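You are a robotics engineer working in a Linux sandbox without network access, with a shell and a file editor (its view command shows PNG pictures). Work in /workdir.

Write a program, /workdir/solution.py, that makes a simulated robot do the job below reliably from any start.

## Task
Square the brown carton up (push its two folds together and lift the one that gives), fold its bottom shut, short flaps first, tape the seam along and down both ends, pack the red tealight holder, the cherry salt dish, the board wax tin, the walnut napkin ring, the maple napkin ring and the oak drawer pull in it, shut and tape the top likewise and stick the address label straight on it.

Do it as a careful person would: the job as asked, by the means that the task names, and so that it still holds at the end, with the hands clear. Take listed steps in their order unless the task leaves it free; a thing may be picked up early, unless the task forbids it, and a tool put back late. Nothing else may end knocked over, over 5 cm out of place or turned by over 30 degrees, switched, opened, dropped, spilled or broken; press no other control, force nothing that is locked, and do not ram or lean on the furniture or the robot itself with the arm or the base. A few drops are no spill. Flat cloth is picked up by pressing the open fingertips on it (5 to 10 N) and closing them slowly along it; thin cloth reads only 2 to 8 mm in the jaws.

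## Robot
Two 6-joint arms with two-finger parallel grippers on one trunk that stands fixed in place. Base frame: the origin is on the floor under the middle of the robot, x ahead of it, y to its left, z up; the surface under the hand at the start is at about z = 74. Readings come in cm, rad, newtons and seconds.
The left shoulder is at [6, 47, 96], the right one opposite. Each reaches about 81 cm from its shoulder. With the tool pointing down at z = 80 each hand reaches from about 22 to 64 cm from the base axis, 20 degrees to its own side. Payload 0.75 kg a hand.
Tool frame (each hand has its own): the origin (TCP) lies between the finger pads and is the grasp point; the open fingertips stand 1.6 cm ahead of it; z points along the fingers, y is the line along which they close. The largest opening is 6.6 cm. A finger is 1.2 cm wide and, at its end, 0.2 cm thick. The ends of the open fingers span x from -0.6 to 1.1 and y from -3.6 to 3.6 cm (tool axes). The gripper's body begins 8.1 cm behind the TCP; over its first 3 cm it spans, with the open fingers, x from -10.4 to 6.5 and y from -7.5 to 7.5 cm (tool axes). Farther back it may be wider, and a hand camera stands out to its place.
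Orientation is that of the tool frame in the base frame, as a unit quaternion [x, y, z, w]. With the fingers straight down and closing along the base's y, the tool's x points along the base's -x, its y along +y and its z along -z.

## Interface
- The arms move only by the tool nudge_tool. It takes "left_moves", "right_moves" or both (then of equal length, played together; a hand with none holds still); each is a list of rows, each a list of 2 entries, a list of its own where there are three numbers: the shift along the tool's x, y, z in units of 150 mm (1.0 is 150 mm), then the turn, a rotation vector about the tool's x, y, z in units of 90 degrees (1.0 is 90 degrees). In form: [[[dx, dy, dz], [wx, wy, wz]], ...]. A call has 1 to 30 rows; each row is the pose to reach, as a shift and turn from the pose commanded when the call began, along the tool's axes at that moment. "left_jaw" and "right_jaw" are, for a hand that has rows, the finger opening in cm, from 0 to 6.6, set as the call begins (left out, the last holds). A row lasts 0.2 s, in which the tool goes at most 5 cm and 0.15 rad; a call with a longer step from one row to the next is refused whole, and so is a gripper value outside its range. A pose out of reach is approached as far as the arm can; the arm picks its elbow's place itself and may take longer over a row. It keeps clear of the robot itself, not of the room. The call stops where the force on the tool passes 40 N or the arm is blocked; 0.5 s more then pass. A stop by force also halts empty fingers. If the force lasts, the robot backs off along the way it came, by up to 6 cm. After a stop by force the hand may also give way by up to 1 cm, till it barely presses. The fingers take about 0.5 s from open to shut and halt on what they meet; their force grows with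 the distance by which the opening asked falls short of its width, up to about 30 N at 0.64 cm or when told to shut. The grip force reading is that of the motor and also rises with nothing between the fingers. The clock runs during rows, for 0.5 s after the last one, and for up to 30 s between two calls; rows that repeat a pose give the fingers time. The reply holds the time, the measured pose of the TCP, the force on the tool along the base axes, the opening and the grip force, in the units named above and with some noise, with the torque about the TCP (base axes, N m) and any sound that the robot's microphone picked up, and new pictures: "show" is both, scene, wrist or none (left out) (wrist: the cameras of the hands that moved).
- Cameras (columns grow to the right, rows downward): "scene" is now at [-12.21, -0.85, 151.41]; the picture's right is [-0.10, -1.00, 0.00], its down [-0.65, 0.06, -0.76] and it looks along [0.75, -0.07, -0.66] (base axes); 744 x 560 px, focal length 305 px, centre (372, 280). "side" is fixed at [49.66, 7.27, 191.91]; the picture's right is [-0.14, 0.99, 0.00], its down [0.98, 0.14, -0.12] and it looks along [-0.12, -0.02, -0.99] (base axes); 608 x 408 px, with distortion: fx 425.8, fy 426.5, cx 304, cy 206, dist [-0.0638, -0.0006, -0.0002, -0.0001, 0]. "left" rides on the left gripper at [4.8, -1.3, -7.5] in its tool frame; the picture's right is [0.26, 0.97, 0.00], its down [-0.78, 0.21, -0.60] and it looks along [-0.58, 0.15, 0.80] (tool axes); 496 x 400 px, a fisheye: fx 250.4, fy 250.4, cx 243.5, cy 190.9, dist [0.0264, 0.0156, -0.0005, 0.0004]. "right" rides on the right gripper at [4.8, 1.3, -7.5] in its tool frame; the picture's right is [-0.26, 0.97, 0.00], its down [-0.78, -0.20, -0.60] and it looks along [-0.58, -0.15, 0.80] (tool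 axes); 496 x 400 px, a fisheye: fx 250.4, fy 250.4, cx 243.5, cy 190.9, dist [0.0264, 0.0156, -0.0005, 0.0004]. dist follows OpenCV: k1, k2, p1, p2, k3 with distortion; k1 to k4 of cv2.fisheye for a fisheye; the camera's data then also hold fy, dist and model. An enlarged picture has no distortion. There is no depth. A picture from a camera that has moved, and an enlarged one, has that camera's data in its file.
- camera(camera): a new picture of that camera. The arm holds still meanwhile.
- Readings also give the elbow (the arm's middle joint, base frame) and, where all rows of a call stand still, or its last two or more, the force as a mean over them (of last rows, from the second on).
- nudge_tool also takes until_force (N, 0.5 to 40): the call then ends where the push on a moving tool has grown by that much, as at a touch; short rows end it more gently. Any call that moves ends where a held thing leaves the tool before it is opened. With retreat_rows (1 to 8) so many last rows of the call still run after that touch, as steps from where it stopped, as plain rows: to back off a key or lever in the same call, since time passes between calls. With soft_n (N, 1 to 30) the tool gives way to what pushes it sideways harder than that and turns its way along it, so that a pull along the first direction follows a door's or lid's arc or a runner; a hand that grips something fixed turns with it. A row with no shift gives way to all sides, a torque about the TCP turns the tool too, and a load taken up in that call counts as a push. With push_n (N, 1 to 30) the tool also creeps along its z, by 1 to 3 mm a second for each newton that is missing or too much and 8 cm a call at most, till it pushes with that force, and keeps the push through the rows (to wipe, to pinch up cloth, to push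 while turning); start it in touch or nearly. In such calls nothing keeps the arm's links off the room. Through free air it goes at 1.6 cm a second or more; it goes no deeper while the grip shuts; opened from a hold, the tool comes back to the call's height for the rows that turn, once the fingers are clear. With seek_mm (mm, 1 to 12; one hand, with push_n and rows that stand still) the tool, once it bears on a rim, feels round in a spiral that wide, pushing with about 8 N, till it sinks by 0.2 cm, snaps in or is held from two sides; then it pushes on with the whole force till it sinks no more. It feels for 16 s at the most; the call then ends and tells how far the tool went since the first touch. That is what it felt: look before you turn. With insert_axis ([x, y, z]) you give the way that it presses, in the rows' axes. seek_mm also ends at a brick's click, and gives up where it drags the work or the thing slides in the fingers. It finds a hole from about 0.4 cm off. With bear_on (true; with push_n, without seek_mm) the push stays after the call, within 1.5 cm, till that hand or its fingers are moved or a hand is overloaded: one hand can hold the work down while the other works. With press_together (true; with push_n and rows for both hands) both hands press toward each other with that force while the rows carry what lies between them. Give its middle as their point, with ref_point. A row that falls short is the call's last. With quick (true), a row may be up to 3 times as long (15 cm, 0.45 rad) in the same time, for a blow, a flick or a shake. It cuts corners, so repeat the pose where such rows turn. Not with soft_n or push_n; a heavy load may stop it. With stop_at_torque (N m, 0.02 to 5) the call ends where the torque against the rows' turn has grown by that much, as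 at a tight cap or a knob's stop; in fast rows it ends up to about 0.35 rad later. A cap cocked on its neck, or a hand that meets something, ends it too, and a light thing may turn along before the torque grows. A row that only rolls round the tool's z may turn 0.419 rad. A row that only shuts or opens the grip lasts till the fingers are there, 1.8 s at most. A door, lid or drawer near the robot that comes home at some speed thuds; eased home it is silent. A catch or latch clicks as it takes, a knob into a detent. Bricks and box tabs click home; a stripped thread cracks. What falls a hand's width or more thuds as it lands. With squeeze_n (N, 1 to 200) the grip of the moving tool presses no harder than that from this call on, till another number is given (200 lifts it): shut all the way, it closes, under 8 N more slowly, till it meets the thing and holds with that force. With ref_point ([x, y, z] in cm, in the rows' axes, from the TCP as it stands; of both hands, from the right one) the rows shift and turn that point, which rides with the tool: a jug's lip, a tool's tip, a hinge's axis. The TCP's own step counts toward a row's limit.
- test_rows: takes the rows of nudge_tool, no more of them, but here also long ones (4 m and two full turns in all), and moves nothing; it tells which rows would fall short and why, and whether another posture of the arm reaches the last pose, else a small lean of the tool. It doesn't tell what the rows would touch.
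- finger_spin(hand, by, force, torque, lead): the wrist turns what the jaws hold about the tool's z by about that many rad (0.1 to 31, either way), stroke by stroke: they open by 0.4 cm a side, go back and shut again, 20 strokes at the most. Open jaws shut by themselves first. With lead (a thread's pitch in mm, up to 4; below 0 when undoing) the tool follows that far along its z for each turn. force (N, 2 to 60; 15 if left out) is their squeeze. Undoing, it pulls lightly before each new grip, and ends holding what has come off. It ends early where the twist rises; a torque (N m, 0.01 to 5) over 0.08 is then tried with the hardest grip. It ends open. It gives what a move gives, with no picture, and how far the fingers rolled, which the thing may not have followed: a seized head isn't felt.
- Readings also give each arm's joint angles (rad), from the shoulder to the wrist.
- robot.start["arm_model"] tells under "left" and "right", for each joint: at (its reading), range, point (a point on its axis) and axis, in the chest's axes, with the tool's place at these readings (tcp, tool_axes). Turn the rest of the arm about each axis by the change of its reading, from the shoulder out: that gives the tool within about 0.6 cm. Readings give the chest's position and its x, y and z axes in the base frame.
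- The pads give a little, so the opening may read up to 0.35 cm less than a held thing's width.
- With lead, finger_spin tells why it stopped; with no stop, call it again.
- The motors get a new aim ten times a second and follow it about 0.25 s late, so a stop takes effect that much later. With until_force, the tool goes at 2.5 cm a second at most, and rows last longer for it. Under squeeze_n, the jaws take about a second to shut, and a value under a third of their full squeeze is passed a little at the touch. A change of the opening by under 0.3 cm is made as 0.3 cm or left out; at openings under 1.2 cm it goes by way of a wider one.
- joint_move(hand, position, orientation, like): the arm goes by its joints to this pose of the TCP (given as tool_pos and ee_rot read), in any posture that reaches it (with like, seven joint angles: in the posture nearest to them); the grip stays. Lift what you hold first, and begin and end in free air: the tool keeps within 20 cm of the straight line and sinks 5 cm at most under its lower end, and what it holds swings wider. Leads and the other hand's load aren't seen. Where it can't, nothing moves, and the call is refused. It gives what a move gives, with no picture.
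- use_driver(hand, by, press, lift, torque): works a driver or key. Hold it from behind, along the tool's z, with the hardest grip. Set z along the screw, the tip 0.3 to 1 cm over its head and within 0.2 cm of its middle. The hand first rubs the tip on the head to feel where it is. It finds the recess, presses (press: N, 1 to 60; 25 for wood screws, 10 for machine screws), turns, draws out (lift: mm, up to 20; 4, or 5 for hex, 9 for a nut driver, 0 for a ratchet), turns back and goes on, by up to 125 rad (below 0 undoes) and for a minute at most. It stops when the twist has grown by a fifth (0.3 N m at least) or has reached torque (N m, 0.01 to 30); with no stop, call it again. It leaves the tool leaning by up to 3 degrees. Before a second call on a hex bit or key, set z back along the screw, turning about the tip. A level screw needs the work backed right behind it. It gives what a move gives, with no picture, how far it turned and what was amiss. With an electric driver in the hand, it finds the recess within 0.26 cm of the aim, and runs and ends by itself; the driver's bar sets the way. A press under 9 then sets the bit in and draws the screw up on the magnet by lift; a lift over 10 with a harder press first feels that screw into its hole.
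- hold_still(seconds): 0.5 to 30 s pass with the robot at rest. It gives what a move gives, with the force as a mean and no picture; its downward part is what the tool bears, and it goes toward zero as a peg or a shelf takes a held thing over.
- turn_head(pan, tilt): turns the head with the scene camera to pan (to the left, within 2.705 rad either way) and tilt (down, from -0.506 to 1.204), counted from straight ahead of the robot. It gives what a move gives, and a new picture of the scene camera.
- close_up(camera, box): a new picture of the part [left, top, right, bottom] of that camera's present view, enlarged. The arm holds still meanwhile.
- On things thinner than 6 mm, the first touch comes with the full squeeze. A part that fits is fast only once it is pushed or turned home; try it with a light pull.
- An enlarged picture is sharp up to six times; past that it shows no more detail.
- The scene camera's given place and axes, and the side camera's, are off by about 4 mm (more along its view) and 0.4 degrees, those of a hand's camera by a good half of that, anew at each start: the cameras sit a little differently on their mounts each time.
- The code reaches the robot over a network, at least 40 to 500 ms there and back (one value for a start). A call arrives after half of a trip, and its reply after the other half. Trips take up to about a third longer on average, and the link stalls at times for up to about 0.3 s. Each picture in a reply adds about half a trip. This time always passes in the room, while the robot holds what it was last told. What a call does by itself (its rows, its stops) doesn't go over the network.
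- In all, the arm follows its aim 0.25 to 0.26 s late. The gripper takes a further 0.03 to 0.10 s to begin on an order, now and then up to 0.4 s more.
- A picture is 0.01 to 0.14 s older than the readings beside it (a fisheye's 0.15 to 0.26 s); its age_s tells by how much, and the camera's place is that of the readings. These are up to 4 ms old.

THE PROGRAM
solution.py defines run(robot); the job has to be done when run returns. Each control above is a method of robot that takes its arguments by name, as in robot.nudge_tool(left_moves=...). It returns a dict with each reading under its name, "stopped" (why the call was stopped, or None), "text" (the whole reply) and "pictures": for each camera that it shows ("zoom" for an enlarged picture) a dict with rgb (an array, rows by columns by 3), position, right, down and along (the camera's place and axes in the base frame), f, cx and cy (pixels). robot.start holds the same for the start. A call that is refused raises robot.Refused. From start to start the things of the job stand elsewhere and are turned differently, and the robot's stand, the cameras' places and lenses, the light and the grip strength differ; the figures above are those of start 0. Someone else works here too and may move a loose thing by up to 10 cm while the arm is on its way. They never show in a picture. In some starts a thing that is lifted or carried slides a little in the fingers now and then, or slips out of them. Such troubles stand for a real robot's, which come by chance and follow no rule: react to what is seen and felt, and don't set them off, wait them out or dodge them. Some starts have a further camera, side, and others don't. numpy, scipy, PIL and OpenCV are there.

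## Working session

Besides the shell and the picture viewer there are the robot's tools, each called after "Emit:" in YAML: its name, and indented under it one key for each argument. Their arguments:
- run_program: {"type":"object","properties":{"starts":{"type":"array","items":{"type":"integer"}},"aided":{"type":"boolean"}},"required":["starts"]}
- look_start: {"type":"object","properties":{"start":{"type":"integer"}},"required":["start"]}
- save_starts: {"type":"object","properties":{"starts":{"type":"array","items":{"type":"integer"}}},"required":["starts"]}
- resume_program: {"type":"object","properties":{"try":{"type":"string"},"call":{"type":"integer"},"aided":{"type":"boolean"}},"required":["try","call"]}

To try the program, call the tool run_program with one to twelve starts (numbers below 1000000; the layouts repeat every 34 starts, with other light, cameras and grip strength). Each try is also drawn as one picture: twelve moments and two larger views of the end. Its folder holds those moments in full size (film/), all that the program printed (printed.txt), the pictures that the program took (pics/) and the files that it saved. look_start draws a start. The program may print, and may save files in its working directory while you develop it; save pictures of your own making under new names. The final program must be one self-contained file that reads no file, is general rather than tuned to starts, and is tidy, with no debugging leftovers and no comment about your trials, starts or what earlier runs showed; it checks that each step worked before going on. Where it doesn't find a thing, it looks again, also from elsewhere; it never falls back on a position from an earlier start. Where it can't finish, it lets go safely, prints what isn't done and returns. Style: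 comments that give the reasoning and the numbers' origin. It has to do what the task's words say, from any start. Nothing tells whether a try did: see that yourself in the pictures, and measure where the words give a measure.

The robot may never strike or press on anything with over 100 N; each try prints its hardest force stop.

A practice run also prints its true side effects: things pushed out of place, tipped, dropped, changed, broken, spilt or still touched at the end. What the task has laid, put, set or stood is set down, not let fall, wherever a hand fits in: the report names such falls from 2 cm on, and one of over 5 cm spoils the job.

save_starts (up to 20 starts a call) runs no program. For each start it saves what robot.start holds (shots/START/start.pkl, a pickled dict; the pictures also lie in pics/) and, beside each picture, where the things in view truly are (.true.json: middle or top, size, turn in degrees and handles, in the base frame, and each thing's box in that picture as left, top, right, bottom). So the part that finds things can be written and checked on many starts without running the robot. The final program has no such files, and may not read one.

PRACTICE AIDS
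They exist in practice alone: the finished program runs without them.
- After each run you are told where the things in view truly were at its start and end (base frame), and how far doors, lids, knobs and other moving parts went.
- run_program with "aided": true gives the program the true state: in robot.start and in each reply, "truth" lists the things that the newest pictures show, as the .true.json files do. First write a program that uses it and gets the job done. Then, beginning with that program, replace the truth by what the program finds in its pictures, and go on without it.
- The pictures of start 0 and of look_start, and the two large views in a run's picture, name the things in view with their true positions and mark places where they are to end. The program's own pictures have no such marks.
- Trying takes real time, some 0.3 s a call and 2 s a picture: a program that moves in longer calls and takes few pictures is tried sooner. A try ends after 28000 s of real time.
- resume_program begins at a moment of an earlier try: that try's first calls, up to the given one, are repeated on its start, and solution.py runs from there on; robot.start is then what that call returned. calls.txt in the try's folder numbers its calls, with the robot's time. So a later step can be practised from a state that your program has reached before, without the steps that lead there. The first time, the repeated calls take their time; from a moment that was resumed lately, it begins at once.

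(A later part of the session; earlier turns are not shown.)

```bash
cd /workdir; ls dev/p; wc -l dev/p/*.py
```

```text
a_core.py
b_sight.py
c_things.py
d_bench.py
dev.py
e_square.py
f_turn.py
g_fold.py
h_tape.py
i_pack.py
j_label.py
k_job.py
mk
x1.py
x2.py
x3.py
x4.py
   395 dev/p/a_core.py
   165 dev/p/b_sight.py
   356 dev/p/c_things.py
   222 dev/p/d_bench.py
   150 dev/p/dev.py
   251 dev/p/e_square.py
   133 dev/p/f_turn.py
   106 dev/p/g_fold.py
   141 dev/p/h_tape.py
    85 dev/p/i_pack.py
    77 dev/p/j_label.py
     8 dev/p/k_job.py
    25 dev/p/x1.py
     1 dev/p/x2.py
    29 dev/p/x3.py
    52 dev/p/x4.py
  2196 total
```

```bash
cd /workdir/dev/p; cat a_core.py
```

```text
"""Makes up a folding carton with two arms: square, shut, tape, pack, shut, tape, label.

Lengths are in cm, forces in N, and angles in degrees unless a name says otherwise. A pose is
(position, rotation matrix) of a TCP in the base frame. A third entry, where there is one, is the
force that the work is expected to put on the tool there.
"""
import itertools

import cv2
import numpy as np
from scipy import ndimage
from scipy.optimize import least_squares
from scipy.spatial.transform import Rotation

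X, Y, Z = np.eye(3)
NONE = np.zeros(3)
rad, deg = np.radians, np.degrees
TABLE = 74.0  # height of the work top, from the task's words; the fingertips check it by touch
DECK_FRONT, DECK_TOP = 18.0, 83.0  # the robot's own deck, on which the arms stand


class Trouble(Exception):
    """A step did not come out as it should."""


class Halted(Trouble):
    """The robot cut a move short, or would have had to."""


# ---------------------------------------------------------------------------------------------
# Geometry
# ---------------------------------------------------------------------------------------------

def vec(*values):
    return np.array(values, float)


def unit(v):
    return np.asarray(v, float) / np.linalg.norm(v)


def spin(rotation_vector):
    return Rotation.from_rotvec(rotation_vector).as_matrix()


def spin_of(R):
    return Rotation.from_matrix(R).as_rotvec()


def turn(axis, angle):
    return spin(unit(axis) * rad(angle))


def heading(angle):
    """The level unit vector at this angle from the base's x."""
    return vec(np.cos(rad(angle)), np.sin(rad(angle)), 0)


def azimuth(v):
    return float(deg(np.arctan2(v[1], v[0])))


def left_of(v):
    return vec(-v[1], v[0], 0)


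def wrap(angle, period=360):
    return (angle + period / 2) % period - period / 2


def frame_zx(z, x):
    """Tool axes with the fingers along z and the tool's x as near to x as may be."""
    z = unit(z)
    x = unit(x - z * (x @ z))
    return np.column_stack([x, np.cross(z, x), z])


def frame_zy(z, y):
    return frame_zx(z, np.cross(y, z))


def leaning(*leans):
    """Direction of fingers that point down while the wrist leans by (way, angle) pairs."""
    return -unit(Z + sum(np.tan(rad(angle)) * way for way, angle in leans))


DOWN = frame_zy(-Z, Y)
TIP = vec(0, 0, 1.6)  # the fingertips in the tool frame


def tip_at(point, R, force=NONE):
    """The pose that puts the fingertips at a point."""
    return point - R @ TIP, R, force


# ---------------------------------------------------------------------------------------------
# The arms
# ---------------------------------------------------------------------------------------------

def about_y(a):
    return np.array([[np.cos(a), 0, np.sin(a)], [0, 1, 0], [-np.sin(a), 0, np.cos(a)]])


def about_z(a):
    return np.array([[np.cos(a), -np.sin(a), 0], [np.sin(a), np.cos(a), 0], [0, 0, 1]])


class Arm:
    """Kinematics of one arm, how it gives under load, and what it was last told.

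    Joint angles are in rad, without the third entry of the readings, which never moves. "Read"
    poses are those of the robot's interface, "true" ones have the calibration applied.
    """

    # Links and joint ranges as in robot.start["arm_model"]; the upper arm is cranked by BEND.
    UPPER, FORE, HAND, BEND = 30.59, 30.0, 20.0, 0.1974
    REACH = 60.0  # from the shoulder to the wrist, with the elbow still bent by 16 degrees
    LOW = vec(-3.054, -1.815, 0.035, -3.054, -1.8326, -3.054)
    HIGH = vec(3.054, 1.2217, 3.107, 3.054, 2.199, 3.054)
    # The servos of this arm type: give per N m, dead band of their friction and standing bias.
    # Friction grows by 0.55 of the give that the weight causes. The last joint's give includes
    # that of the fingers.
    GIVE = rad([0.5, 0.14, 0.14, 1.0, 0.4, 4.0])
    DEAD = rad([0.1, 0.23, 0.2, 0.18, 0.22, 0.17])
    BIAS = rad([0, 0.2, -0.14, 0, 0, -0.1])
    NATURAL = vec(0.8, 0.5, 1.0, 0, 1.5, 0)  # elbow up, wrist bent down
    FLIPPED = vec(0.5, 0, 2.4, 0, -1.0, 1.5)  # wrist bent up, for a level hand near its shoulder

    def __init__(self, name, side):
        self.name, self.side = name, side
        self.shoulder = vec(6, 47 * side, 96)
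        self.calibrate(np.zeros(11))
        self.load = []        # (force, point in the tool frame) of what the hand carries
        self.push_at = TIP    # where the expected force of a pose acts
        self.aim = None       # true pose aimed at, with its expected force
        self.sent = None      # read pose last commanded: the rows of the next call start from it
        self.q = None         # joint angles of the aim
        self.slack = np.zeros(6)  # -1..1: on which side of its dead band each joint stands

    def calibrate(self, errors):
        """Takes six joint zero errors, the base's shift and the base's tilt about x and y."""
        self.errors = errors
        self.zero, self.shift = errors[:6], errors[6:9]
        self.tilt = spin(vec(errors[9], errors[10], 0))

    def chain(self, q):
        """Read TCP, tool axes, elbow, wrist and the joints' axes at these angles."""
        waist = about_z(-self.side * q[0])
        elbow = self.shoulder + waist @ about_y(q[1] + self.BEND)[:, 2] * self.UPPER
        fore = waist @ about_y(q[1] + q[2])
        wrist = elbow + fore[:, 2] * self.FORE
        rolled = fore @ about_z(-self.side * q[3])
        R = rolled @ about_y(q[4]) @ about_z(-self.side * q[5])
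        axes = [-self.side * Z, waist[:, 1], waist[:, 1], -self.side * fore[:, 2], rolled[:, 1],
                -self.side * R[:, 2]]
        return wrist + R[:, 2] * self.HAND, R, elbow, wrist, axes

    def true_pose(self, q):
        p, R = self.chain(q + self.zero)[:2]
        return self.shoulder + self.shift + self.tilt @ (p - self.shoulder), self.tilt @ R

    def postures(self, p, R):
        """The joint angles within range that give a true pose: the wrist flipped or not."""
        R = self.tilt.T @ R
        w = self.tilt.T @ (p - self.shift - self.shoulder) - R[:, 2] * self.HAND
        cosine = (w @ w - self.UPPER ** 2 - self.FORE ** 2) / (2 * self.UPPER * self.FORE)
        if abs(cosine) > 1:
            return []
        bend = np.arccos(cosine)
        lean = np.arctan2(np.hypot(w[0], w[1]), w[2]) - np.arctan2(
            self.FORE * np.sin(bend), self.UPPER + self.FORE * cosine)
        waist = np.arctan2(w[1], w[0])
        M = (about_z(waist) @ about_y(lean + bend)).T @ R
        found = []
        for s in (1, -1):
            q = vec(-self.side * waist, lean - self.BEND, bend + self.BEND,
                    -self.side * np.arctan2(s * M[1, 2], s * M[0, 2]),
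                    s * np.arccos(np.clip(M[2, 2], -1, 1)),
                    -self.side * np.arctan2(s * M[2, 1], -s * M[2, 0]))
            q = wrap(q - self.zero, 2 * np.pi)
            if np.all(q >= self.LOW) and np.all(q <= self.HIGH):
                found.append(q)
        return found

    def posture(self, p, R, like=None):
        like = self.q if like is None else like
        found = self.postures(p, R)
        if not found:
            raise Halted(f"the {self.name} hand can't reach {np.round(p)}")
        return min(found, key=lambda q: np.abs(q - like).sum())

    def within_reach(self, pose):
        """The pose, leant toward the shoulder about its point of work if the wrist is too far out."""
        p, R = pose[:2]
        pivot = p + R @ self.push_at
        wrist, shoulder = p - R[:, 2] * self.HAND - pivot, self.shoulder + self.shift - pivot
        a, b = np.linalg.norm(wrist), np.linalg.norm(shoulder)
        angles = np.arccos(np.clip([wrist @ shoulder / (a * b),
                                    (a * a + b * b - self.REACH ** 2) / (2 * a * b)], -1, 1))
        if angles[0] <= angles[1]:
            return pose
        lean = turn(np.cross(wrist, shoulder), min(deg(angles[0] - angles[1]), 20))
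        return (pivot + lean @ (p - pivot), lean @ R) + tuple(pose[2:])

    def ease(self, p, R):
        """Degrees from the nearest joint stop, or from a straight elbow or wrist, in a pose."""
        return max((deg(min(*(q - self.LOW), *(self.HIGH - q), q[2] - self.BEND, q[4] - 0.1))
                    for q in self.postures(p, R)), default=-90)

    def torques(self, q, force=NONE):
        """Joint torques in N m: from the weights (link masses in kg), and from a force."""
        p, R, elbow, wrist, axes = self.chain(q)
        hubs = [self.shoulder, self.shoulder, elbow, wrist, wrist, wrist]
        links = [(0.8, 0.3 * self.shoulder + 0.7 * elbow, 1), (0.75, (elbow + wrist) / 2, 2),
                 (0.12, wrist + 3 * R[:, 2], 4), (0.75, wrist + R @ vec(-1, 0, 10), 5)]
        weights = [(-9.81 * mass * Z, at, last) for mass, at, last in links]
        weights += [(weight, p + R @ at, 5) for weight, at in self.load]

        def total(forces):
            F, at, last = (np.array(column) for column in zip(*forces))
            moments = np.cross(at[None] - np.array(hubs)[:, None], F[None])
            borne = last[None] >= np.arange(6)[:, None]
            return np.einsum('jki,ji,jk->j', moments, np.array(axes), borne) / 100

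        return total(weights), total([(force, p + R @ self.push_at, 5)])

    def command_for(self, q, force=NONE):
        """The angles to ask for, so that the soft joints come to rest at q."""
        weight, push = self.torques(q, force)
        friction = self.DEAD + 0.55 * np.abs(weight) * self.GIVE
        return q - (weight + push) * self.GIVE - self.BIAS + self.slack * friction


class Body:
    """The robot, moved in true coordinates and with the give of its joints allowed for."""

    ROW_SHIFT, ROW_TURN, ROWS = 4.9, 0.148, 30  # just inside the limits of nudge_tool

    def __init__(self, robot):
        self.robot = robot
        self.reading = self.start = robot.start
        self.left, self.right = Arm('left', 1), Arm('right', -1)
        self.arms = (self.left, self.right)
        self.heard = []
        for arm in self.arms:
            arm.q = self.angles(arm)
            arm.aim = self.pose(arm) + (NONE,)
            arm.sent = arm.chain(arm.q)[:2]

    def call(self, control, **arguments):
        try:
            reply = getattr(self.robot, control)(**arguments)
        except self.robot.Refused as refusal:
            raise Halted(f'{control} was refused: {refusal}') from refusal
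        if 'left_tool_pos' in reply:
            self.reading = reply
        for line in reply['text'].splitlines():
            if line.startswith('heard'):
                self.heard += [word.strip() for word in line[6:].split(',')]
        return reply

    def angles(self, arm):
        return np.delete(np.array(self.reading[arm.name + '_joint angles'], float), 2)

    def joints(self, arm):
        """The angles, and what the finer reading of the position adds to them."""
        q = self.angles(arm)
        return q, np.array(self.reading[arm.name + '_tool_pos']) - arm.chain(q)[0]

    def pose(self, arm):
        """True pose now."""
        q, fine = self.joints(arm)
        p, R = arm.true_pose(q)
        return p + fine, R

    def tip(self, arm):
        p, R = self.pose(arm)
        return p + R @ TIP

    def lag(self, arm):
        """How far the hand stands from its aim: what it touches shows in this."""
        return self.pose(arm)[0] - arm.aim[0]

    def opening(self, arm):
        return self.reading[arm.name + '_gripper_width']

    def wait(self, seconds):
        self.call('hold_still', seconds=seconds)

    def swing(self, arm, pose, like=None):
        """A move by the joints. Its goal is absolute, so it also resets the bookkeeping."""
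        now, pose = self.angles(arm), arm.within_reach(pose)
        q = arm.posture(*pose[:2], like=now if like is None else like)
        arm.slack = 0.7 * np.clip((q - now) / rad(2), -1, 1)
        asked = arm.command_for(q)
        p, R = arm.chain(asked)[:2]
        reply = self.call('joint_move', hand=arm.name, position=p.tolist(),
                          orientation=Rotation.from_matrix(R).as_quat().tolist(),
                          like=np.insert(asked, 2, 0).tolist())
        arm.q, arm.aim, arm.sent = q, (pose[0], pose[1], NONE), (p, R)
        if reply['stopped']:
            self.halt(reply['stopped'])

    def arc(self, arm, pose, start=None):
        """Poses on the way to one, evenly spaced in the joints: no wrist flip can lie between."""
        start = arm.q if start is None else start
        found = arm.postures(*arm.within_reach(pose)[:2])
        if not found:
            raise Halted(f"the {arm.name} hand can't reach {np.round(pose[0])}")
        q = min(found, key=lambda a: np.abs(a - start).sum() + 9 * (a[4] * start[4] < 0))
        count = int(np.abs(q - start).max() / 0.11) + 1
        return [arm.true_pose(start + (q - start) * i / count) for i in range(1, count + 1)]

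    def move(self, left=None, right=None, step=4.0, twist=0.12, hold=0, **options):
        """Takes one hand or both through poses, at most step cm and twist rad to a row."""
        ways = {arm: [way] if isinstance(way, tuple) else list(way)
                for arm, way in zip(self.arms, (left, right)) if way is not None}
        rows = self.plan(ways, step, twist)
        rows += rows[-1:] * hold
        for first in range(0, len(rows), self.ROWS):
            batch = rows[first:first + self.ROWS]
            for arm in ways:
                p0, R0 = arm.sent
                options[arm.name + '_moves'] = [
                    [(R0.T @ (p - p0) / 15).tolist(), (spin_of(R0.T @ R) / (np.pi / 2)).tolist()]
                    for p, R in (row[arm][0] for row in batch)]
            reply = self.call('nudge_tool', **options)
            for arm in ways:
                arm.sent, arm.aim, arm.q, arm.slack = batch[-1][arm]
            if reply['stopped']:
                self.halt(reply['stopped'])
            if 'out of reach' in reply['text']:
                self.halt('a hand fell short of its way')

    def plan(self, ways, step, twist):
        """Rows as {arm: (read pose to ask for, aim, its angles, slack)}."""
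        def between(a, b, share):
            pose = (a[0] + (b[0] - a[0]) * share, a[1] @ spin(spin_of(a[1].T @ b[1]) * share))
            return pose + tuple(f + (g - f) * share for f, g in zip(a[2:], b[2:]))

        def parts(pairs, shift, angle):
            need = [1e-6]
            for a, b in pairs:
                need += [np.linalg.norm(b[0] - a[0]) / shift,
                         np.linalg.norm(spin_of(a[1].T @ b[1])) / angle]
                # The softest way to push gives 1 cm for about 4 N.
                need += [np.linalg.norm(g - f) / 4 / shift for f, g in zip(a[2:], b[2:])]
            return int(np.ceil(max(need) - 1e-7))

        last = {arm: (arm.sent, arm.aim, arm.q, arm.slack) for arm in ways}
        before = {arm: arm.slack for arm in ways}
        rows = []
        try:
            for index in range(max(map(len, ways.values()))):
                legs = {}
                for arm, way in ways.items():
                    goal = way[min(index, len(way) - 1)]
                    legs[arm] = (last[arm][1], (tuple(goal) + (NONE,))[:3])
                count = parts(legs.values(), step, twist)
                for i in range(1, count + 1):
                    new = {}
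                    for arm, (a, b) in legs.items():
                        aim, was = arm.within_reach(between(a, b, i / count)), last[arm][2]
                        q = arm.posture(*aim[:2], like=was)
                        if np.abs(q - was).max() > 0.9:
                            raise Halted(f'the {arm.name} wrist would flip near {np.round(aim[0])}')
                        # A joint crosses its dead band once it has turned back by about 0.1 deg.
                        arm.slack = np.clip(arm.slack + (q - was) / rad(0.08), -1, 1)
                        new[arm] = (arm.chain(arm.command_for(q, aim[2]))[:2], aim, q, arm.slack)
                    fine = parts([(last[arm][0], new[arm][0]) for arm in ways],
                                 self.ROW_SHIFT, self.ROW_TURN)
                    rows += [{arm: (between(last[arm][0], new[arm][0], j / fine),) + new[arm][1:]
                              for arm in ways} for j in range(1, fine + 1)]
                    last = new
        finally:
            for arm in ways:
                arm.slack = before[arm]
        return rows

    def shift(self, arm, by, **options):
        self.move(**{arm.name: (arm.aim[0] + by, arm.aim[1])}, **options)

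    def go(self, arm, way, **options):
        self.move(**{arm.name: way}, **options)

    def jaws(self, arm, width, rows=4, **options):
        self.move(**{arm.name: arm.aim, arm.name + '_jaw': width}, hold=rows - 1, **options)

    def halt(self, reason):
        """After a stop the robot's aims are no longer ours: start afresh from where it stands."""
        for arm in self.arms:
            arm.q = self.angles(arm)
            arm.aim = self.pose(arm) + (NONE,)
            arm.sent = arm.chain(arm.q)[:2]
        raise Halted(reason)
```

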